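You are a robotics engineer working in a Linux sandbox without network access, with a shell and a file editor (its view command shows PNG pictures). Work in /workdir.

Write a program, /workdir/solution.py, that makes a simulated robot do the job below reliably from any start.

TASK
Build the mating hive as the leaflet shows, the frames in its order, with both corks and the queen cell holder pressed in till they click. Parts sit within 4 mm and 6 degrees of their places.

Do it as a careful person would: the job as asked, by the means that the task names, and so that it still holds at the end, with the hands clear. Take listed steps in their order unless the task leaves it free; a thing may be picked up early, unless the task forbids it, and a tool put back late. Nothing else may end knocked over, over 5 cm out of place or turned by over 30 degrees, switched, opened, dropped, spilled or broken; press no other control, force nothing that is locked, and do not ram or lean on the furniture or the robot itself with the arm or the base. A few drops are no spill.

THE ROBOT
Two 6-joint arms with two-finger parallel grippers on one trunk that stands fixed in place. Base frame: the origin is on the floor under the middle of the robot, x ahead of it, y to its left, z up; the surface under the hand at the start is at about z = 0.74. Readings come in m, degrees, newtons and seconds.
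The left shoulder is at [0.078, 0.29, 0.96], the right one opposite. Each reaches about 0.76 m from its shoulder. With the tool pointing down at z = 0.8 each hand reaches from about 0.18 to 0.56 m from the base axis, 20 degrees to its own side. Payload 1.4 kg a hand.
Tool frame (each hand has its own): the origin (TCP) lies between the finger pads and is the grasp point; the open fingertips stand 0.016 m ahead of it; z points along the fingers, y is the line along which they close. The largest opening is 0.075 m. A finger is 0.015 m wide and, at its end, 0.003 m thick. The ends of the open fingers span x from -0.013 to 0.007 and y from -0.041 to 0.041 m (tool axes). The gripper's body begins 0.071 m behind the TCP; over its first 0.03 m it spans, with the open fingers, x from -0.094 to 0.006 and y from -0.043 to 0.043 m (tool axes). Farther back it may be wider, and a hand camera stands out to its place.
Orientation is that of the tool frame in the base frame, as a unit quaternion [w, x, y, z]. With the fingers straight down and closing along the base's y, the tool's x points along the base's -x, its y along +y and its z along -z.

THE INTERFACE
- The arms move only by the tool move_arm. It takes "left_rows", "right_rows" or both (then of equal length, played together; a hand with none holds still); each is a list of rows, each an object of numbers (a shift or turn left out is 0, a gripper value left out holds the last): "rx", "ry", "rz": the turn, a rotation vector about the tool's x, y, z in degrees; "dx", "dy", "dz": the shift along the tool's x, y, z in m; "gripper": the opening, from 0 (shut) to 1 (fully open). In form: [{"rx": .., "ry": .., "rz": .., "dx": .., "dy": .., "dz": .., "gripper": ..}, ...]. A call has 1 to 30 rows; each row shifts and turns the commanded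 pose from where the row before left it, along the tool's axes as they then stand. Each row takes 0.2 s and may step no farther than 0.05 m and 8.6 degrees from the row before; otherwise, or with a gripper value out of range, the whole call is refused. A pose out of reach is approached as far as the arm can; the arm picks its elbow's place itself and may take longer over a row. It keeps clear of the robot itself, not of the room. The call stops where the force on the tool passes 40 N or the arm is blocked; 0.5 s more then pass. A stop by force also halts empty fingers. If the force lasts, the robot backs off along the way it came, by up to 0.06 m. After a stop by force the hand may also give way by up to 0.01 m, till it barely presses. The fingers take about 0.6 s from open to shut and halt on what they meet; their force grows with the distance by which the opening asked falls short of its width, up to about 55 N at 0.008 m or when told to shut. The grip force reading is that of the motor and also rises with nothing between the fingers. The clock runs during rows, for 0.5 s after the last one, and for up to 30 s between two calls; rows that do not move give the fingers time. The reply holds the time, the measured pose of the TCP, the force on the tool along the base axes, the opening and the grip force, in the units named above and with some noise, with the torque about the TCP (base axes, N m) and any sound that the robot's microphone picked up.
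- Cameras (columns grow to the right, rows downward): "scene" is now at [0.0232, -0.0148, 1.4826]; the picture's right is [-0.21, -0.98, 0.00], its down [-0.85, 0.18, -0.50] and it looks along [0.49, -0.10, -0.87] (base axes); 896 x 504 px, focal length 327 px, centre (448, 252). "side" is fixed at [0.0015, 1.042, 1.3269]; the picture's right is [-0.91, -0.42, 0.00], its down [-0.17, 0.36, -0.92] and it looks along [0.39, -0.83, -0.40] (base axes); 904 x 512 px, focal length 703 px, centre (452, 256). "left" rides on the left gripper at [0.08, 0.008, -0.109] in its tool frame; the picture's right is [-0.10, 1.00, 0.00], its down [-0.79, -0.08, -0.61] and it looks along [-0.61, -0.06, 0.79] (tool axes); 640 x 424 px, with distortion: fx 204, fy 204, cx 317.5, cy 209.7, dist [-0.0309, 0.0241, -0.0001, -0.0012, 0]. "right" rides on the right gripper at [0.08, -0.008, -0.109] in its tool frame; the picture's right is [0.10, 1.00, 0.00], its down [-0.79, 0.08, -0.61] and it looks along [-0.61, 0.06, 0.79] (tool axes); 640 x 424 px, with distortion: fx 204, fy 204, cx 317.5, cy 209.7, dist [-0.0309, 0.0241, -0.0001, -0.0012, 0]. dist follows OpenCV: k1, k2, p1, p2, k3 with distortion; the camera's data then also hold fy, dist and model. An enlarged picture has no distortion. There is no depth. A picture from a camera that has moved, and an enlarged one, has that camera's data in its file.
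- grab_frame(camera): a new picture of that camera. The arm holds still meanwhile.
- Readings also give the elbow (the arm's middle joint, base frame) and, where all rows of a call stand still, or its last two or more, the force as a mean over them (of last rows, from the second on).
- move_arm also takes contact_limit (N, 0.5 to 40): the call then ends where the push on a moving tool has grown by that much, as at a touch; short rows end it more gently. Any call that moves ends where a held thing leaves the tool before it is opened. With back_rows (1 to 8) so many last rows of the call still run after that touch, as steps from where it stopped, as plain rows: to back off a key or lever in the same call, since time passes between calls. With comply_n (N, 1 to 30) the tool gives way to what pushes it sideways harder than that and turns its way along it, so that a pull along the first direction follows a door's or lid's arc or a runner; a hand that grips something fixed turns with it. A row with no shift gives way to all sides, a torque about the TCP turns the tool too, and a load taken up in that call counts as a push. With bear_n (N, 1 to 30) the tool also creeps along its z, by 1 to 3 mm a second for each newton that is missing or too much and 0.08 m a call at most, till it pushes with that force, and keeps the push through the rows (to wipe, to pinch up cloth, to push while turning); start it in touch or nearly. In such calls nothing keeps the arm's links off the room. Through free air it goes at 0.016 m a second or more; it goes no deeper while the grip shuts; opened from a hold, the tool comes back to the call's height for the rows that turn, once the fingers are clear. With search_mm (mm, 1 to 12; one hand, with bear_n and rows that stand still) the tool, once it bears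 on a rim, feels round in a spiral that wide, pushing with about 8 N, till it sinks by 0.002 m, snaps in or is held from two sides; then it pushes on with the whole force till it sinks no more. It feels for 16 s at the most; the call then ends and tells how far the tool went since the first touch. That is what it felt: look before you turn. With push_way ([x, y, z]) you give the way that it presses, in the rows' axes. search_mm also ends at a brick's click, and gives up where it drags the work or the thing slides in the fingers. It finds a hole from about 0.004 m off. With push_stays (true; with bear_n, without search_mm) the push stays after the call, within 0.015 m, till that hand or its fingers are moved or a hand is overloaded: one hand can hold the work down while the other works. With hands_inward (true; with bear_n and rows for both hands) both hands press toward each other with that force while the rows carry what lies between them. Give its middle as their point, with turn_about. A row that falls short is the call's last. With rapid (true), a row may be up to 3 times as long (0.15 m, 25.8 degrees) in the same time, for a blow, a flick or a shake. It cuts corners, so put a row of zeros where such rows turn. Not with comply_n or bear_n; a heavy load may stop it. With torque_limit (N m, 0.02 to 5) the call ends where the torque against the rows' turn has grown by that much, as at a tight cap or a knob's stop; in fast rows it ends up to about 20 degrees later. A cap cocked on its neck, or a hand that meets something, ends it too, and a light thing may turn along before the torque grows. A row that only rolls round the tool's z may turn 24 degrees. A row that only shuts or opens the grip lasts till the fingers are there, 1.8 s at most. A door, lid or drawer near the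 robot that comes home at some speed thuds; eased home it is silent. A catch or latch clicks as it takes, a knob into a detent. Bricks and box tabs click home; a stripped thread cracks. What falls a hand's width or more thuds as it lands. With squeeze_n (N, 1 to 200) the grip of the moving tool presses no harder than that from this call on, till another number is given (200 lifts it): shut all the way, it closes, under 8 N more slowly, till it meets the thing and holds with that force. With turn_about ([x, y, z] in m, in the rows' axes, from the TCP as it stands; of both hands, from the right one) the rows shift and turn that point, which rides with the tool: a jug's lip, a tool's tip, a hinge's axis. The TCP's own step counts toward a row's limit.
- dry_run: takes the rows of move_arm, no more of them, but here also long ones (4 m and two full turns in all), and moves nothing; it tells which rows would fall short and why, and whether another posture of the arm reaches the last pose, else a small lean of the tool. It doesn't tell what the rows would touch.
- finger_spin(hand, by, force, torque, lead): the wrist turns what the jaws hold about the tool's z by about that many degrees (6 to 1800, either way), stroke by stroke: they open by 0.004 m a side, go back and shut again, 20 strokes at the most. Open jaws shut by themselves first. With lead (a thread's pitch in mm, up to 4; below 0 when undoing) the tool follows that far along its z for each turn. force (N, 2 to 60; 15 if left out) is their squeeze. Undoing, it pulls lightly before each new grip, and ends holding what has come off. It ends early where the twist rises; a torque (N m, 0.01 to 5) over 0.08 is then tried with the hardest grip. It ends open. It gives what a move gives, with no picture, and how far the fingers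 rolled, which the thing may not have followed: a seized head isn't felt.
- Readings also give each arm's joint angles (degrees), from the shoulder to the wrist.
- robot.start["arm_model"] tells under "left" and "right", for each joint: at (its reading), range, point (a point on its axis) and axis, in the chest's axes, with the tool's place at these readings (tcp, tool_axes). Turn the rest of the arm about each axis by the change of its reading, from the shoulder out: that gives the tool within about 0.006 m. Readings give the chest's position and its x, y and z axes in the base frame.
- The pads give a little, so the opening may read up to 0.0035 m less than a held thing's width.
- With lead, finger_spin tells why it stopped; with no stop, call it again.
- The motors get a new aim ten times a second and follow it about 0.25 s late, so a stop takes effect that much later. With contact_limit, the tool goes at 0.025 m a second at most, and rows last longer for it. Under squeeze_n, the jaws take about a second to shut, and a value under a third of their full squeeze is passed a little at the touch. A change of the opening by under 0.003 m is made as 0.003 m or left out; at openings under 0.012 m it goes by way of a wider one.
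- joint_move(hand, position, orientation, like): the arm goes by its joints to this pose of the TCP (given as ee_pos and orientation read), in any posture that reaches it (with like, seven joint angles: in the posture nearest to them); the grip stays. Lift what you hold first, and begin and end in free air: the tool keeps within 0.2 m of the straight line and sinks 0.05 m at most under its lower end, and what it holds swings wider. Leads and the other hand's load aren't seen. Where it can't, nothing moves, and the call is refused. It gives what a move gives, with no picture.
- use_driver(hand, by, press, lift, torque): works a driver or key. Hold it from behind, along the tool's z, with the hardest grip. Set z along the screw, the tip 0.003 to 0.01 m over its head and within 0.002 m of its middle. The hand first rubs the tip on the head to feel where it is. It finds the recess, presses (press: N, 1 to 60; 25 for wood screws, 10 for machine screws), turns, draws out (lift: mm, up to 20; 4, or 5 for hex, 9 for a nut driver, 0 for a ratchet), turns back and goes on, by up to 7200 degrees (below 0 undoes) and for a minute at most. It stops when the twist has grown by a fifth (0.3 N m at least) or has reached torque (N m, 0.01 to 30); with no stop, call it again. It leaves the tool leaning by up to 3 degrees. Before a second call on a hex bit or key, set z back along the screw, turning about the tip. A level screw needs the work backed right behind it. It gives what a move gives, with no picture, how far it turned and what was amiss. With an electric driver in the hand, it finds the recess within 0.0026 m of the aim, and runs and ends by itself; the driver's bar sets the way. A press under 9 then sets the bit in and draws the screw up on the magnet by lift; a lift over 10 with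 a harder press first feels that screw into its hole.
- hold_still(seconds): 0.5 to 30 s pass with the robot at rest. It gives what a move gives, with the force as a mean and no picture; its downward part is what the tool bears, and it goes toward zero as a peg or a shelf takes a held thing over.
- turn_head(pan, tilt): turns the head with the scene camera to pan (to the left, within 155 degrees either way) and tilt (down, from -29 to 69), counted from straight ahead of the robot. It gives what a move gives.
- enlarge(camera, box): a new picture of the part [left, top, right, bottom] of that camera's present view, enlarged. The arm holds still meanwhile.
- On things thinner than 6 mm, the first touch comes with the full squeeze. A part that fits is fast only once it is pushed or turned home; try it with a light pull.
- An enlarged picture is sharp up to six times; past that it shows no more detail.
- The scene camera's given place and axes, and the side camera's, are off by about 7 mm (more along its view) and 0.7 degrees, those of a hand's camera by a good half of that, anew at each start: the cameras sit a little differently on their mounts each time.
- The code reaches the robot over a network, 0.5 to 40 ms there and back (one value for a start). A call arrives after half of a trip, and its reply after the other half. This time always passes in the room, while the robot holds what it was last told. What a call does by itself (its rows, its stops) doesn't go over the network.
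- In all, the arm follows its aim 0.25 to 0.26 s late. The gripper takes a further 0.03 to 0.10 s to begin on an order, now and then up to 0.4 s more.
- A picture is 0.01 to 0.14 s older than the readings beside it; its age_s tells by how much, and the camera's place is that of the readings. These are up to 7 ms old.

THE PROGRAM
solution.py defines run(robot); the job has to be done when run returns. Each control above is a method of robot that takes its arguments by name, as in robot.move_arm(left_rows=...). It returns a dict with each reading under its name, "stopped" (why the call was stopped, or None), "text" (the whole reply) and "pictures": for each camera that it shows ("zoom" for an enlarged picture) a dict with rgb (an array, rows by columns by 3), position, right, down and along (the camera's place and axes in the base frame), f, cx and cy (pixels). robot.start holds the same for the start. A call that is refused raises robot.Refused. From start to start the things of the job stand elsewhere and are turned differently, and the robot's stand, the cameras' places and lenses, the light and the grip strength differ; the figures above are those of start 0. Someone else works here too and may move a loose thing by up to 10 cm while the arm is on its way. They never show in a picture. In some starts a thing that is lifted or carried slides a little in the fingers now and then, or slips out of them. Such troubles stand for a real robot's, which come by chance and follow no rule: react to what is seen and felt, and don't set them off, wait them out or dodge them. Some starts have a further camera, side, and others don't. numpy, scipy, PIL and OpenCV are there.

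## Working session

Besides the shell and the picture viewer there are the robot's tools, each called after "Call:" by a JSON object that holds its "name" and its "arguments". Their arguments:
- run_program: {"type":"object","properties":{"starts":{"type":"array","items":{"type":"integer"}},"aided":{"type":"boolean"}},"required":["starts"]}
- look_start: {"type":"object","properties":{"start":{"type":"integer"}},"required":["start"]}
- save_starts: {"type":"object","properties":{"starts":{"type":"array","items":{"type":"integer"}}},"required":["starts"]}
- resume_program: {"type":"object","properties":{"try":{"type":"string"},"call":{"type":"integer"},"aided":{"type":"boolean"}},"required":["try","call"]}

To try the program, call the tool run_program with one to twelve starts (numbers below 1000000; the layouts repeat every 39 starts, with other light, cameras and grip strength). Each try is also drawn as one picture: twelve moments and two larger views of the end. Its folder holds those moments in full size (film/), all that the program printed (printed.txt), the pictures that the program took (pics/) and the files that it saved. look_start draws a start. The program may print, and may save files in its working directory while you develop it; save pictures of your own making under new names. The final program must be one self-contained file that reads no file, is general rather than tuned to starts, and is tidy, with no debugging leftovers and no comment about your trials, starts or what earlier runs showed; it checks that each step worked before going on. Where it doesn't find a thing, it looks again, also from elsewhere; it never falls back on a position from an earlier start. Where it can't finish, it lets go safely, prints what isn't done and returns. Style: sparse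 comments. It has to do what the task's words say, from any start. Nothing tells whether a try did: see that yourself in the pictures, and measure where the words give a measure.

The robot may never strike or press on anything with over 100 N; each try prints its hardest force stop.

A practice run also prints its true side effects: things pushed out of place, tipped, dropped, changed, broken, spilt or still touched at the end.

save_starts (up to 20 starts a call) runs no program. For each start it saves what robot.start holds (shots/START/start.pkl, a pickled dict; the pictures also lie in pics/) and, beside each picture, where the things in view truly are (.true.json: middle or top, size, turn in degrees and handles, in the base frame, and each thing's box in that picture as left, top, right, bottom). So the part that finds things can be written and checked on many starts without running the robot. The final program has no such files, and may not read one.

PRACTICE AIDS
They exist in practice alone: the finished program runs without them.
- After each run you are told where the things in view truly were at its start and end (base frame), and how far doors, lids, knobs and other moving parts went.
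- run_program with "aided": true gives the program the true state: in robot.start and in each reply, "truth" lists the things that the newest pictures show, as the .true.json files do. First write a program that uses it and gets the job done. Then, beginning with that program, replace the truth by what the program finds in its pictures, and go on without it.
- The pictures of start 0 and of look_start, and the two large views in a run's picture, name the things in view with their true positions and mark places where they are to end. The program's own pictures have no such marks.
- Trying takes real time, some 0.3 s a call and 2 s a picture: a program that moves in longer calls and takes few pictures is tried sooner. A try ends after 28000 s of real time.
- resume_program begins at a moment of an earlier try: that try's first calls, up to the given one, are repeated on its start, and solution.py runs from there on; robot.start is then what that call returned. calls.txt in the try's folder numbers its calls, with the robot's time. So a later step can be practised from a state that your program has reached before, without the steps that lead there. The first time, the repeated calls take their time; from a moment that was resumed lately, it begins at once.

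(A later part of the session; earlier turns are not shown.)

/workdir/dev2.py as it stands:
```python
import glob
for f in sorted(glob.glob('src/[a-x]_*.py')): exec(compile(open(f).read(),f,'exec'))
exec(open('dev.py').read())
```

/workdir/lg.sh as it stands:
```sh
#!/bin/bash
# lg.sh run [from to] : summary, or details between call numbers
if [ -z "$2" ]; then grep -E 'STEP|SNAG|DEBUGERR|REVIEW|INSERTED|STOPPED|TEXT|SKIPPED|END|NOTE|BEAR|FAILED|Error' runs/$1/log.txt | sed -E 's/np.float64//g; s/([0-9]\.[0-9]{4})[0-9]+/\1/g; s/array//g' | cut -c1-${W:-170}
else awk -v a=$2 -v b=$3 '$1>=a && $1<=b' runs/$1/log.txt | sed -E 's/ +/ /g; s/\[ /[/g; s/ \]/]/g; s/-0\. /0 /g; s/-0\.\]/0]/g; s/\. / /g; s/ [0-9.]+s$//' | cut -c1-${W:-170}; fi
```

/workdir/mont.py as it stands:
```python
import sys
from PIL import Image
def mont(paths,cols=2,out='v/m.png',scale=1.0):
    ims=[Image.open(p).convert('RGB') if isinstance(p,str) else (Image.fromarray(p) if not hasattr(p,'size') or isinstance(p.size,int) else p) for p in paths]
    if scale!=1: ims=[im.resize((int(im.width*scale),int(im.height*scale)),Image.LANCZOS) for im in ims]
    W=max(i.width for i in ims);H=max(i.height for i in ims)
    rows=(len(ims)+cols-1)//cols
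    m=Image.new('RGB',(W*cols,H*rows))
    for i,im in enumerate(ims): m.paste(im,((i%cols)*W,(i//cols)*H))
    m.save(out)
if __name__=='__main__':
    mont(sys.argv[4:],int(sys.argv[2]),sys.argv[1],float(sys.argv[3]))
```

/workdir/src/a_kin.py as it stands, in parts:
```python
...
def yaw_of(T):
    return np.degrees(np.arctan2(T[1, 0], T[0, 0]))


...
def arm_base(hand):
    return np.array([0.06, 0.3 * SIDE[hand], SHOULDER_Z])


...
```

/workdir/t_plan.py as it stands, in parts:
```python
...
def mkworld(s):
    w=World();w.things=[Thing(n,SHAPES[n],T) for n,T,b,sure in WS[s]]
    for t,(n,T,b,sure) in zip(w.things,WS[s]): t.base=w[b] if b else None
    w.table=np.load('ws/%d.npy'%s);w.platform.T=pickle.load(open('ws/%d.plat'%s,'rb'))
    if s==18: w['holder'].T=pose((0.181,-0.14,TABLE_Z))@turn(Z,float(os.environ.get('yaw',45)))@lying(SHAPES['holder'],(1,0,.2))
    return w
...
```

```bash
cd /workdir; cat t_plan.py | head -40; cat t_dry.py; cat > t_tmp.py <<'E'
exec(open('t_plan.py').read().split("if __name__")[0])
for s in range(20):
    w=mkworld(s);r=w['roof'];c=w['crown board'];h=w['hive']
    def pol(t):
        d=t.T[:2,3]-arm_base('right')[:2];az=np.degrees(np.arctan2(d[1],d[0]));return '(%.2f,%.2f) d %.3f ang %4.0f'%(*t.T[:2,3],np.linalg.norm(d),(yaw_of(t.T)-az+90)%180-90)
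    print(s,'roof',pol(r),' crown',pol(c),' hive %.3f %.3f %.0f'%(*h.T[:2,3],yaw_of(h.T)),'tray %.2f'%w['tray'].T[0,3])
E
python3 t_tmp.py
```

```text
exec(open('dev2.py').read())
WS={int(f[3:-4]):pickle.load(open(f,'rb')) for f in glob.glob('ws/*.pkl')}
def mkworld(s):
    w=World();w.things=[Thing(n,SHAPES[n],T) for n,T,b,sure in WS[s]]
    for t,(n,T,b,sure) in zip(w.things,WS[s]): t.base=w[b] if b else None
    w.table=np.load('ws/%d.npy'%s);w.platform.T=pickle.load(open('ws/%d.plat'%s,'rb'))
    if s==18: w['holder'].T=pose((0.181,-0.14,TABLE_Z))@turn(Z,float(os.environ.get('yaw',45)))@lying(SHAPES['holder'],(1,0,.2))
    return w
def gs(h):
    G=h.G;p=carry(G,[0,0,0.008])*1e3
    return '(%d,%d,%d)%s'%(*np.round(p),'xyz'[np.abs(G[:3,1]).argmax()])
def desc(p):
    if not np.isfinite(p.cost): return 'NONE'
    T=p.S@p.hold.G
    return '%s%s %s %.1f'%(p.chain.hand[0].upper(),gs(p.hold),p.kind,p.cost)+(' t%d r%d'%(np.degrees(np.arccos(-T[2,2])),p.chain.solve(pose(way_in(name)[-1])@T)[1][0]) if p.kind=='place' else '')
if __name__=='__main__':
  for s in map(int,sys.argv[1].split(',')):
    w=mkworld(s);chains=[Chain(h) for h in HANDS];hive=w['hive'];print('== start',s,hive.T[:2,3])
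    for name,P in STEPS:
        t0=time.time();cands=[t for t in w.things if t.name==name and t.base is not hive]
        if not cands: continue
        part=cands[0]
        if len(sys.argv)<3 or any(k in name for k in sys.argv[2].split(',')):
          pl=Planner(chains,w.room([part]),name,alike(name,hive.T@P),way_in(name),w.top())
          st=pl.picks(part.T,way_out(part));out=[]
          for _ in range(4):
            p=pl.plan(st);out.append(desc(p))
            if p.kind=='hand over': st={p.taker:Holds([p.take.G],[p.take.width],[p.take.opening],[0])}
            elif p.kind=='set down': st=pl.picks(p.S,[0.03*Z])
            else: break
            if not np.isfinite(p.cost): break
          if out==['NONE']: out.append('picks %s ends %s'%([len(h) for h in st.values()],[np.isfinite(pl.rate(c,grips(name),pl.places,pl.way_in).min(1)).sum() for c in chains]))
          print('%-14s'%name,' > '.join(out),'%.1fs'%(time.time()-t0),flush=True)
        part.T=hive.T@P;part.base=hive
"""t_dry.py starts [first last] : kinematic run of the executor on saved worlds"""
exec(open('t_plan.py').read().split("if __name__")[0])
import traceback
class R:
    start=pickle.load(open('shots/3/start.pkl','rb')); Refused=KeyboardInterrupt
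ST={'calls':0,'pics':0}
def play(self,qs,extra=(STILL,),**o):
    ST['calls']+=(len(qs)+len(extra)+29)//30
    if len(qs): self.aim=self.q=qs[-1]
    for e in extra:
        if 'gripper' in e: self.width=max(e['gripper']*0.075,getattr(self,'expect',0) if e['gripper']==0 and self.opening or self.load is not None else 0)
    if o: self.aim=self.q=self.solve(shifted(self.T,-0.01*Z))[0][0]
    self.update(); self.clicked|=bool(o)
Arm.play=play
def look(self,arm,pts,target=None,*a,**k):
    ST['pics']+=1
    return {t:(1,100) for t in self.world.things}
Hands.look=look
def overview(self,*a):
    for a in self.arms: self.park(a)
Hands.overview=overview; World.review=lambda *a:None
def scan(self,names):
    for t in self.world.things: t.sure=True
Builder.scan=scan
_co=Builder.close_on
def close_on(self,arm,part,hold,*a,**k):
    arm.expect=hold.width; return _co(self,arm,part,hold,*a,**k)
Builder.close_on=close_on
_pl=Planner.plan;OUT=[]
def plan(self,*a,**k):
    global name
    name=self.name; p=_pl(self,*a,**k)
    if 'easy' not in [f.name for f in traceback.extract_stack()]: OUT.append(desc(p))
    return p
Planner.plan=plan
_fe=Builder.fetch
def fetch(self,part,p):
    OUT.append('FETCH %s %s->%s %s h%.1f'%(part.name,(part.centre[:2]*1e3).round(),(p.S[:2,3]*1e3).round(),desc(p),p.hold.cost)); return _fe(self,part,p)
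Builder.fetch=fetch
_be=Slider.best
def best(s,*a):
    p=_be(s,*a);OUT.append(str(p.kind));return p
Slider.best=best
_sh=Builder.shove
def shove(self,t,h,g):
    T=t.T;r=_sh(self,t,h,g)
    OUT.append('SHOVE %s %s %s %+.0fdeg %.1f>%.1f'%(t.name,(T[:2,3]*1e3).round(),((t.T-T)[:2,3]*1e3).round(),np.degrees(rotvec(t.T@inv(T))[2]),h(T[None])[0],h(t.T[None])[0]) if r else 'noshove %s'%t.name);return r
Builder.shove=shove
_ro=route;RT=[]
def route(*a):
    t=time.time();r=_ro(*a);RT.append((time.time()-t,len(r)));return r
def mk(s):
    b=Builder(R); b.world=mkworld(s)
    for a in b.arms: a.q=a.aim=PARKED; a.update()
    return b
if __name__=='__main__':
  for s in map(int,sys.argv[1].split(',')):
    b=mk(s);hive=b.world['hive'];print('== start',s,hive.T[:2,3].round(3))
    for k,(nm,P) in [(-1,('prepare',None))]+list(enumerate(STEPS)):
        t0=time.time();OUT.clear();ST.update(calls=0,pics=0);err=''
        if k>=0 and not [t for t in b.world.things if t.name==nm and not t.home]: continue
        try:
            if len(sys.argv)>2 and k>=0 and not int(sys.argv[2])<=k<=int(sys.argv[3]): raise KeyError
            b.step(nm,P) if k>=0 else b.prepare()
        except (Snag,KeyError) as e:
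            err='FAIL %s @%s'%(e,[f.name for f in traceback.extract_tb(e.__traceback__)][2:]) if isinstance(e,Snag) else None
            part=k>=0 and (next((a.load for a in b.arms if a.load),None) or [t for t in b.world.things if t.name==nm and not t.home][0])
            for a in b.arms: a.load=None; a.q=a.aim=PARKED; a.update()
            if part: part.T=hive.T@P;part.base=hive;part.home=True
        if k==18 and "m" in os.environ: print(__import__("resource").getrusage(0).ru_maxrss>>10,"MB")
        if err or err=='' and ('v' in os.environ or any(o[:5] in('FETCH','SHOVE') for o in OUT)): print('%-14s'%nm,' > '.join(OUT),ST['calls'],ST['pics'],'%.0fs'%(time.time()-t0),err,flush=True)
0 roof (0.57,-0.54) d 0.567 ang  -65  crown (0.39,-0.59) d 0.441 ang  -41  hive 0.539 -0.133 -90 tray 0.37
1 roof (0.53,-0.57) d 0.543 ang   -1  crown (0.25,-0.54) d 0.305 ang  -30  hive 0.439 -0.180 -90 tray 0.27
2 roof (0.64,-0.54) d 0.625 ang  -21  crown (0.36,-0.48) d 0.352 ang  -75  hive 0.492 -0.142 -90 tray 0.33
3 roof (0.55,-0.49) d 0.523 ang   27  crown (0.30,-0.49) d 0.308 ang  -52  hive 0.446 -0.146 -90 tray 0.28
4 roof (0.61,-0.60) d 0.624 ang    5  crown (0.25,-0.58) d 0.334 ang  -34  hive 0.441 -0.251 -91 tray 0.27
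5 roof (0.66,-0.72) d 0.730 ang   84  crown (0.39,-0.61) d 0.454 ang  -36  hive 0.493 -0.284 -89 tray 0.33
6 roof (0.62,-0.56) d 0.614 ang  -67  crown (0.40,-0.56) d 0.431 ang  -45  hive 0.572 -0.190 -90 tray 0.41
7 roof (0.55,-0.52) d 0.542 ang  -71  crown (0.34,-0.50) d 0.342 ang  -59  hive 0.490 -0.145 -90 tray 0.32
8 roof (0.51,-0.49) d 0.487 ang  -55  crown (0.29,-0.50) d 0.307 ang  -34  hive 0.440 -0.136 -89 tray 0.28
9 roof (0.72,-0.57) d 0.708 ang  -63  crown (0.51,-0.55) d 0.512 ang  -46  hive 0.605 -0.189 -90 tray 0.44
10 roof (0.53,-0.59) d 0.553 ang  -59  crown (0.35,-0.59) d 0.410 ang  -47  hive 0.536 -0.194 -91 tray 0.37
11 roof (0.51,-0.45) d 0.477 ang  -76  crown (0.30,-0.45) d 0.282 ang  -40  hive 0.446 -0.088 -90 tray 0.28
12 roof (0.46,-0.48) d 0.439 ang  -64  crown (0.29,-0.42) d 0.254 ang  -63  hive 0.440 -0.137 -90 tray 0.27
13 roof (0.47,-0.60) d 0.507 ang  -53  crown (0.26,-0.59) d 0.350 ang  -34  hive 0.441 -0.236 -89 tray 0.28
14 roof (0.59,-0.58) d 0.605 ang  -42  crown (0.33,-0.57) d 0.379 ang  -31  hive 0.477 -0.206 -90 tray 0.31
15 roof (0.56,-0.44) d 0.523 ang   84  crown (0.31,-0.45) d 0.290 ang  -48  hive 0.437 -0.080 -89 tray 0.27
16 roof (0.56,-0.49) d 0.533 ang   43  crown (0.29,-0.53) d 0.324 ang  -41  hive 0.435 -0.144 -90 tray 0.24
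17 roof (0.57,-0.53) d 0.564 ang  -71  crown (0.37,-0.51) d 0.373 ang  -57  hive 0.542 -0.181 -89 tray 0.38
18 roof (0.50,-0.49) d 0.481 ang  -59  crown (0.31,-0.46) d 0.301 ang  -57  hive 0.435 -0.136 -91 tray 0.28
19 roof (0.57,-0.63) d 0.603 ang  -38  crown (0.34,-0.65) d 0.448 ang  -49  hive 0.431 -0.251 -91 tray 0.27
```

```bash
cd /workdir; W=150 ./lg.sh 015_start1 | grep -n -E 'holder|thud|left the tool' | cut -c1-150 | head -24; echo; W=150 ./lg.sh 015_start18 | grep -E 'holder|cork|thud|left the tool|tray' | cut -c1-150 | head -30
```

```text
7:  52 NOTE shove holder   [183.5 234.8 749.8]
54: 642 STOPPED stopped in row 10 (right hand): the held thing left the tool; the commanded pose is now the measured one
55: 642 TEXT heard: thud
56: 642 SNAG stopped in row 10 (right hand): the held thing left the tool; the commanded pose is now the measured one ['insert', 'reach', 'go', 'follo
70: 788 STOPPED stopped in row 10 (right hand): the held thing left the tool; the commanded pose is now the measured one
71: 788 SNAG stopped in row 10 (right hand): the held thing left the tool; the commanded pose is now the measured one ['insert', 'reach', 'go', 'follo
72: 799 NOTE search [('crown board', ([ 286.2, -561.8,  754.4]), ([-0., -0.,  1.]), np.True_), ('holder', ([187. , 243.1, 759.7]), ([-0., -0., -1.]), 
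73: 799 REVIEW missing [] [('crown board', ([ 286.2, -561.8,  754.4])), ('holder', ([187. , 243.1, 759.7]))]
83: 883 STEP 17 holder real 2880s clock 1945
84: 883 NOTE scan  ['holder']
85: 889 NOTE search [('holder', ([182.5, 236.1, 749.8]), ([ 1. , -0. ,  0.2]), np.True_)] missing []
86: 889 NOTE shove holder   [182.5 236.1 749.8]
90: 916 NOTE search [('holder', ([187.2, 242.8, 759.7]), ([-0., -0., -1.]), np.False_)] missing []
91: 916 REVIEW missing [] [('rack', ([310.5, 105.3, 782. ])), ('holder', ([187.2, 242.8, 759.7]))]
92: 916 NOTE scan  ['holder']
93: 919 NOTE search [('holder', ([183.6, 234.7, 750.1]), ([ 1. , -0. ,  0.1]), np.True_)] missing []
94: 919 NOTE shove holder   [183.6 234.7 750.1]
98: 919 SNAG no way to get at the holder ['_run_code', '<module>', 'run', 'step', 'advance']
101: 930 NOTE shove holder   [183.6 234.7 750.1]
107: 930 SNAG no way to get at the holder ['_run_code', '<module>', 'run', 'step', 'advance']
108: 937 NOTE search [] missing ['holder']
109: 937 REVIEW missing ['holder'] []
110: 937 NOTE scan  ['holder']
111: 940 NOTE search [('holder', ([184.3, 234.2, 749.7]), ([1. , 0. , 0.2]), np.True_)] missing []

  37 NOTE search [] missing ['holder']
  41 NOTE search [] missing ['holder']
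  44 NOTE search [('holder', ([ 183. , -136.8,  750.1]), ([1. , 0. , 0.1]), np.True_)] missing []
  44 NOTE fetch cork  [571.8 -93.3 750.6]
  50 SNAG the cork is not where it was ['<genexpr>', 'free', 'fetch', 'close_on', 'see_part']
  61 REVIEW missing [] [('crown board', ([ 312.8, -482.4,  754. ])), ('roof', ([ 502.1, -509.9,  776.5])), ('cork', ([601.1, -35.6, 750.2]))]
  61 NOTE fetch cork  [601.1 -35.6 750.2]
  80 NOTE scan  ['cork']
  82 NOTE search [('cork', ([ 260.2, -331.5,  750.4]), ([ 0.,  0., -1.]), np.True_)] missing []
  82 NOTE shove cork   [ 260.2 -331.5  750.4]
  82 NOTE shove holder   [ 182.9 -135.6  750.4]
 407 STOPPED stopped in row 12 (right hand): the held thing left the tool; the commanded pose is now the measured one
 407 SNAG stopped in row 12 (right hand): the held thing left the tool; the commanded pose is now the measured one ['insert', 'reach', 'go', 'follow',
 418 REVIEW missing [] [('tray', ([ 278.3, -154.3,  754.9])), ('honey frame', ([361.6,  46.3, 780.6]))]
 537 STOPPED stopped in row 4 (right hand): the held thing left the tool; the commanded pose is now the measured one
 537 SNAG stopped in row 4 (right hand): the held thing left the tool; the commanded pose is now the measured one ['step', 'advance', 'pick', 'glide',
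 769 STEP 15 cork real 2621s clock 1853
 794 NOTE press cork  [443.6 -57.  869.2]
 803 STEP 16 cork real 2727s clock 1925
 803 NOTE shove cork   [ 259.2 -332.4  752.7]
 803 NOTE shove tray   [ 276.7 -154.5  755.3]
 827 NOTE shove cork   [ 259.2 -332.4  752.7]
 827 NOTE shove tray   [ 307.1 -129.9  755.3]
 827 NOTE shove tray   [ 307.1 -129.9  755.3]
 855 NOTE shove cork   [ 259.2 -332.4  752.7]
 855 NOTE shove tray   [ 315.9 -147.8  740. ]
 855 NOTE shove tray   [ 315.9 -147.8  740. ]
 855 NOTE shove tray   [ 315.9 -147.8  740. ]
 855 SNAG no way to get at the cork ['_run_code', '<module>', 'run', 'step', 'advance']
 862 NOTE shove cork   [ 259.2 -332.4  752.7]
```

```bash
cd /workdir; python3 mont.py v/m.jpg 3 0.62 runs/015_start1/o0940.jpg runs/015_start1/o0943.jpg runs/015_start1/o0947.jpg runs/015_start18/o0063.jpg runs/015_start18/o0078.jpg runs/015_start18/s0082.jpg 2>&1 | tail -1; W=150 ./lg.sh 015_start18 61 83 | cut -c1-150; ls runs/015_start18/o00[67]*
```

```text
FileNotFoundError: [Errno 2] No such file or directory: 'runs/015_start18/o0063.jpg'
 61 NOTE search [('crown board', array([312.8, -482.4, 754.]), array([0., -0., 1.]), np.True_), ('roof', array([502.1, -509.9, 776.5]), array([-0., -0
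 61 REVIEW missing [] [('crown board', array([312.8, -482.4, 754.])), ('roof', array([502.1, -509.9, 776.5])), ('cork', array([601.1, -35.6, 750.2]))]
 61 NOTE prepare
 61 NOTE scan 
 61 PLAN vent slide right hand over 8.2 [0 3.9 41.] x z [0 -1 -0.3] S [294.6 -128 974.]
 61 PLAN entrance slide right hand over 12.5 [0 0.5 54.1] x z [0 -1 -0.3] S [368.8 -35 1027.6]
 61 PLAN cork right place 1.8 [0.5 -0.9 17.9] x z [-0.1 0.2 -1.] S [442.2 -226.2 856.2]
 61 NOTE fetch cork [601.1 -35.6 750.2]
 62 grip r [40.] ->39.9
 65 go r [26 56 51 45 90 -3.] qerr [0.4 -0.7 2.4 -1.4 0.5 -0.1]
 66 look r f514 arm[-0.7 -1.6 -3 -0.2 0.2 -0.2] m0.80 | cork 0.70/120 [1.2 0.1 -0.1 0 0 -0.1]
 67 go r [26 64 51 37 90 -3.] qerr [0 0.6 -1.1 0.4 -0.2 0.1]
 68 look r f516 arm[-0.9 1.2 -1.1 -0.1 0.2 0.1] m0.75 | cork 0.74/132 [0 0.1 0 0 -0.1 -0.1]
 69 glide r err [-0.3 -1 0.2 0.3 0.3 -0.2] F [-6.8 -3.6 1.]
 70 look r f513 arm[-1.1 0.8 -0.3 -0.1 0.2 0.2] m0.69 | cork 0.67/133 [-0.1 -0.2 0 0 -0.1 0.1]
 71 grip r [32 26 21 0 0.] ->22.7
 72 glide r err [-0.5 -1.4 -5.5 -0.1 0.2 -0.2] F [0.5 1 -2.5]
 74 go r [6 1 151 26 120 82.] qerr [-0.6 0.1 0.2 -0.5 -0.4 -0.5]
 75 look r f347 arm[-1.1 1.2 2.5 0.2 -0.2 0.1] m0.90 | held 0.00/0 [0 0 0 0 0 0.]
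 76 glide r err [-2.1 1.5 1.1 0.2 0.6 0.3] F [-0.4 -0.8 0.9]
 77 glide r err [-1.4 1.2 1.2 0.2 0.3 -0.1] F [0.4 0.5 2.7]
 78 glide r err [-0.1 0.3 0.5 -0.1 -0.1 0.1] F [2.4 0.1 -1.6]
 79 grip r [24.7 40.] ->39.7
 80 glide r err [-0.8 -0.8 -0.5 -0.1 0.3 0.4] F [0.4 0.3 -0.8]
 80 NOTE scan ['cork']
 81 go r [-42 -14 127 79 92 106.] qerr [0.7 0.2 -0.5 0.4 0.6 0.6]
 82 look r f358 arm[2.7 -2 1.1 -0.3 -0.4 0.2] m0.90
 82 NOTE search [('cork', array([260.2, -331.5, 750.4]), array([0., 0., -1.]), np.True_)] missing []
 82 PLAN cork right place 1.8 [0.5 -0.9 17.9] x z [-0.1 0.2 -1.] S [442.2 -226.2 856.2]
 82 PLAN cork NONE [0, 37]
 82 NOTE shove cork [260.2 -331.5 750.4]
 82 NOTE slide None inf None False
 82 NOTE shove holder [182.9 -135.6 750.4]
 82 NOTE slide None inf None False
 82 STEP 0 side wall real 416s clock 225
 82 PLAN side wall left set down 9.2 [1 0 79.1] y z [0.3 0 -1.] S [477.6 48.5 740.]
 83 go r [-110 0 65 85 90 0.] qerr [-0.7 -0.4 1 -0.4 -0.2 0.1]
runs/015_start18/o0066.jpg
runs/015_start18/o0068.jpg
runs/015_start18/o0070.jpg
runs/015_start18/o0075.jpg
```

```bash
cd /workdir; python3 mont.py v/m.jpg 3 0.62 runs/015_start1/o0940.jpg runs/015_start1/o0943.jpg runs/015_start1/o0947.jpg runs/015_start18/o0066.jpg runs/015_start18/o0075.jpg runs/015_start18/s0082.jpg 2>&1 | tail -1
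```

```text
(no output)
```

View /workdir/v/m.jpg

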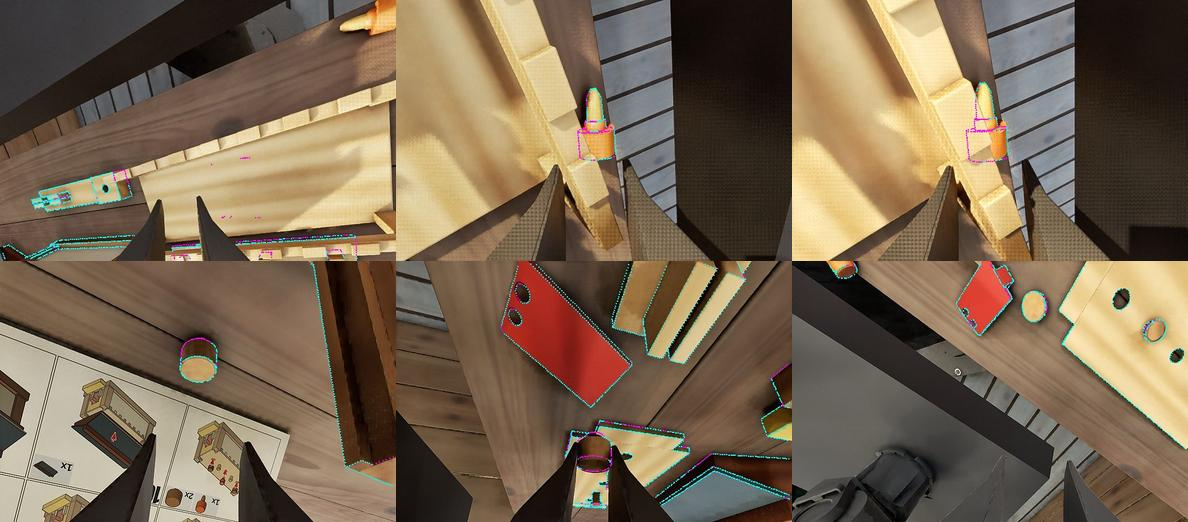

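```bash
cd /workdir; W=140 ./lg.sh 015_start1 889 909 | cut -c1-140; cat src/e_find.py | sed -n 60,173p; grep -n 'class Thing' -A28 src/b_solid.py
```

```text
 889 look l f349 arm[0.3 0.9 0.2 0.1 0 0.4] m0.93
 889 NOTE search [('holder', array([182.5, 236.1, 749.8]), array([1 , 0 , 0.2]), np.True_)] missing []
 889 PLAN holder NONE [0, 0]
 889 NOTE shove holder [182.5 236.1 749.8]
 889 NOTE slide None inf None False
 889 NOTE shove rack [287.7 132.3 782.]
 889 NOTE slide drag 8.785903243001066 left [28.5 -26.8 0 0 0 2.3]
 890 go r [-110 0 65 85 90 0.] qerr [-0.2 -0.1 0.1 0 -0.2 -0.4]
 891 grip l [24.] ->23.8
 892 go l [61 28 96 59 92 -28.] qerr [0.3 0 0 0.3 0.2 -0.3]
 893 look l f210 arm[-1 1.2 -0.8 0.1 -0.2 -0.1] m0.71 | rack 0.88/335 [0.6 0.1 0 0 0 0.1] BAD vent wall 0.28/60 vent slide 0.17/100
 894 go l [61 29 97 57 91 -28.] qerr [-0.3 0 0.2 -0.6 -0.1 0.1]
 895 look l f210 arm[0.1 0.3 -0.1 0.1 -0.1 0] m0.69 | rack 0.89/339 [0 0.1 0 0 0 0] BAD vent slide 0.16/101
 896 glide l err [-0.4 -0.7 2.4 -0.1 0 0.1] F [0.3 0.8 1.6]
 897 look l f210 arm[1.3 0.7 -0.1 0.1 -0.1 0.2] m0.66 | rack 0.83/342 [0 -0.3 0 0 0 -0.1] BAD vent slide 0.14/145
 898 glide l err [-0.4 -0.2 2.2 0.1 0 0.1] F [0.3 1.7 1.6]
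 899 look l f210 arm[0.4 -0.1 0.1 0 -0.1 0.] m0.65 | rack 0.81/349 [-0.1 -0.1 0.1 0 0 0] BAD vent slide 0.18/148
 900 grip l [12 7 0 0.] ->9.9
 901 glide l err [-0.5 -0.8 -1.3 -0.2 0.2 -0.1] F [0.1 -1.1 -3.5]
 902 glide l err [-3.9 -0.4 0.6 0.1 0.7 0.3] F [-3.3 3.7 -0.2]
 903 glide l err [-4.2 -0.5 0.6 0 0.9 0.6] F [-4.2 2.8 1.2]
 904 glide l err [-1.1 -0.6 1.5 0.2 0.2 0.1] F [-3.8 5.9 0.5]
 905 grip l [12 24.] ->23.4
 906 glide l err [-0.5 -0.3 -1.1 0.1 0.1 -0.1] F [1.7 -2.8 -0.8]
 909 go l [-110 0 65 85 90 0.] qerr [0.2 -0.2 0.1 0 0.5 -0.1]
        px = ((self.view.project(pts) + 0.5) / self.step).astype(np.int32)
        return px[..., 1].clip(0, h - 1) * w + px[..., 0].clip(0, w - 1)


def turned_about_z(pts, angle):
    c, s = np.cos(angle)[..., None], np.sin(angle)[..., None]
    return np.stack([c * pts[..., 0] - s * pts[..., 1], s * pts[..., 0] + c * pts[..., 1], pts[..., 2] + 0 * c], -1)


def templates(view, group, rng, turns, count=110):
    """For each turn of a group to the line of sight: points on what is seen of it, their paints, and points just outside."""
    corners = np.vstack([carry(t.T, t.shape.corners) for t in group])
    middle = view.on_level(view.c, TABLE_Z) if view.T[2, 2] < -0.5 else np.r_[view.T[:2, 3] + 0.2 * view.T[:2, 2], TABLE_Z]
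    sight = np.arctan2(*(middle - view.T[:3, 3])[1::-1])
    points, paints, areas = [], [], []
    for k in range(turns):
        T = pose(middle, rot(Z * (sight + 2 * np.pi * k / turns)))
        px = view.project(carry(T, corners))
        pace = np.sqrt(np.prod(np.ptp(px, axis=0)) / 700)
        grid = np.stack(np.meshgrid(*[np.arange(a - 2 * pace, b + 2 * pace, pace) for a, b in zip(px.min(0), px.max(0))]), -1)
        uv = grid.reshape(-1, 2) + rng.uniform(-0.3, 0.3, (grid.size // 2, 2)) * pace
        depth, who, paint, _ = view.cast(uv, [Thing('', t.shape, T @ t.T) for t in group])
        seen = (who >= 0).reshape(grid.shape[:2])
        rim = np.flatnonzero(ndimage.binary_dilation(seen, iterations=2) & ~seen)
        on = np.flatnonzero(seen)
        weight = np.bincount(paint[on])[paint[on]] ** -0.5
        on, rim = rng.choice(on, count, p=weight / weight.sum()), rng.choice(rim, count // 2)
        points.append(carry(inv(T), np.vstack([carry(view.T, view.rays(uv[on]) * depth[on, None]), view.on_level(uv[rim], TABLE_Z)])))
        paints.append(paint[on])
        areas.append(seen.sum() * pace ** 2)
    return np.array(points), np.array(paints), np.array(areas) / max(areas)


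def propose(colours, group, rng, allowed, most=4, turns=16):
    """The places on the table (score, pose) where a group of things, given about the origin, fits the colours best."""
    view = colours.view
    points, paints, areas = templates(view, group, rng, turns)
    used, paints = np.unique(paints, return_inverse=True)
    paints = paints.reshape(turns, -1)
    odds = np.array([colours.odds(p).ravel() for p in used], np.float32)
    main = np.bincount(paints.ravel()).argmax()
    count, size = paints.shape[1], np.ptp(points[..., :2])

    def judge(x):
        k = np.round((x[:, 2] - np.arctan2(x[:, 1] - view.T[1, 3], x[:, 0] - view.T[0, 3])) * turns / (2 * np.pi)).astype(int) % turns
        i = colours.index(turned_about_z(points[k], x[:, 2]) + np.c_[x[:, :2], np.full(len(x), TABLE_Z)][:, None])
        score = odds[paints[k], i[:, :count]].mean(1) - 0.6 * odds[main, i[:, count:]].clip(0).mean(1)
        return np.where(in_region(x) & allowed(x), score * areas[k] ** 0.3, -1)

    def seeds(paint, n):
        weight = odds[paint].clip(0).astype(float) ** 2 * in_region(colours.ground).ravel()
        weight = weight / (cv2.blur(weight.reshape(colours.open.shape), (31, 31)).ravel().clip(0) + 0.1) + 1e-12
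        uv = colours.uv.reshape(-1, 2)[rng.choice(len(weight), n, p=weight / weight.sum())]
        k, j = np.array(np.nonzero(paints == paint))[:, rng.integers(np.sum(paints == paint), size=n)]
        p = view.on_level(uv, TABLE_Z + points[k, j, 2:])
        yaw = np.arctan2(p[:, 1] - view.T[1, 3], p[:, 0] - view.T[0, 3]) + (k + rng.uniform(-0.5, 0.5, n)) * 2 * np.pi / turns
        return np.c_[p[:, :2] - turned_about_z(points[k, j][:, None], yaw)[:, 0, :2], yaw]

    x = np.vstack([seeds(paint, int(12000 * n / paints.size)) for paint, n in enumerate(np.bincount(paints.ravel())) if n > 0.15 * paints.size])
    x = x[np.argsort(~allowed(x), kind='stable')[:max(500, np.sum(allowed(x)))]]
    for keep, spread in ((60, 0.1), (40, 0.06), (24, 0.035), (12, 0.02), (8, 0.012), (most, 0)):
        score, best = judge(x), []
        free = score.copy()
        for _ in range(keep):
            best.append(free.argmax())
            d = x - x[best[-1]]
            free[(np.hypot(d[:, 0], d[:, 1]) < 0.25 * size) & (np.cos(d[:, 2]) > 0.8)] = -9
        x = x[best]
        if spread:
            x = np.vstack([x, np.repeat(x, 40, 0) + rng.standard_normal((40 * keep, 3)) * spread * (size, size, 3)])
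    return [(s, pose((a, b, TABLE_Z), rot(Z * c))) for s, (a, b, c) in zip(score[best], x)]


def lying(shape, up):
    """A shape's pose on the ground at the origin with one of its own directions upward."""
    up = unit(up)
    R = tool_pose((0, 0, 0), up, Y if abs(up[1]) < 0.9 else Z).T
    middle = carry(R, shape.centre)
    return pose((-middle[0], -middle[1], -carry(R, shape.corners)[:, 2].min()), R)


def sight_axes(view, p):
    return tool_pose(p, p - view.T[:3, 3], view.T[:3, 1])


def anywhere(x):
    return x[:, 0] < 0.78


def around(p, radius):
    return lambda x: np.linalg.norm(x[:, :2] - p[:2], axis=1) < radius


def find(colours, groups, hiders, allowed=anywhere, lean=1.2, good=0.85):
    """Where one of some groups is in the view, fitted to its edges: (merit, things)."""
    best = (0.0, None)
    for seed in range(4):
        rng = np.random.default_rng(seed)
        guesses = sorted(((s, k, T) for k, g in enumerate(groups) for s, T in propose(colours, g, rng, allowed)), key=lambda g: -g[0])
        for score, k, T in guesses[:1 + 3 * len(groups)]:
            if score < max(0.05, 0.5 * guesses[0][0]):
                break
            things = [Thing(t.name, t.shape, T @ t.T) for t in groups[k]]
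            centre, slack = things[0].centre, max(3.0, 70 * things[0].shape.radius)
            ways = np.hstack([leeway((slack, slack, max(4 + lean / 3, 0.9 * slack)), 0, sight_axes(colours.view, centre)), leeway(0, (lean, lean, 4))])
            merit = merit_of(fit([colours.view], things, hiders, [Unknown(things, centre, ways)], 150))
            if slack > 5 and 0.2 < merit < 0.8:
                merit = merit_of(fit([colours.view], things, hiders, [Unknown(things, things[0].centre, 0.7 * ways)], 150))
            merit += 0.5 * score
            if merit > best[0]:
                best = merit, things
        if best[0] > good:
            break
    return best
108:class Thing:
109-    """A shape at a pose; base is the fixture that it sits in, if any, and home tells that it is at its place in the hive."""
110-
111-    def __init__(self, name, shape, T=None):
112-        self.name, self.shape, self.T = name, shape, T
113-        self.base, self.sure, self.home, self.stood = None, True, False, T
114-
115-    @property
116-    def centre(self):
117-        return carry(self.T, self.shape.centre)
118-
119-    @property
120-    def corners(self):
121-        return carry(self.T, self.shape.corners)
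122-
123-    def off(self, T):
124-        """How far each corner is from where it would be at pose T (mm)."""
125-        return (self.corners - carry(T, self.shape.corners)) / MM
```

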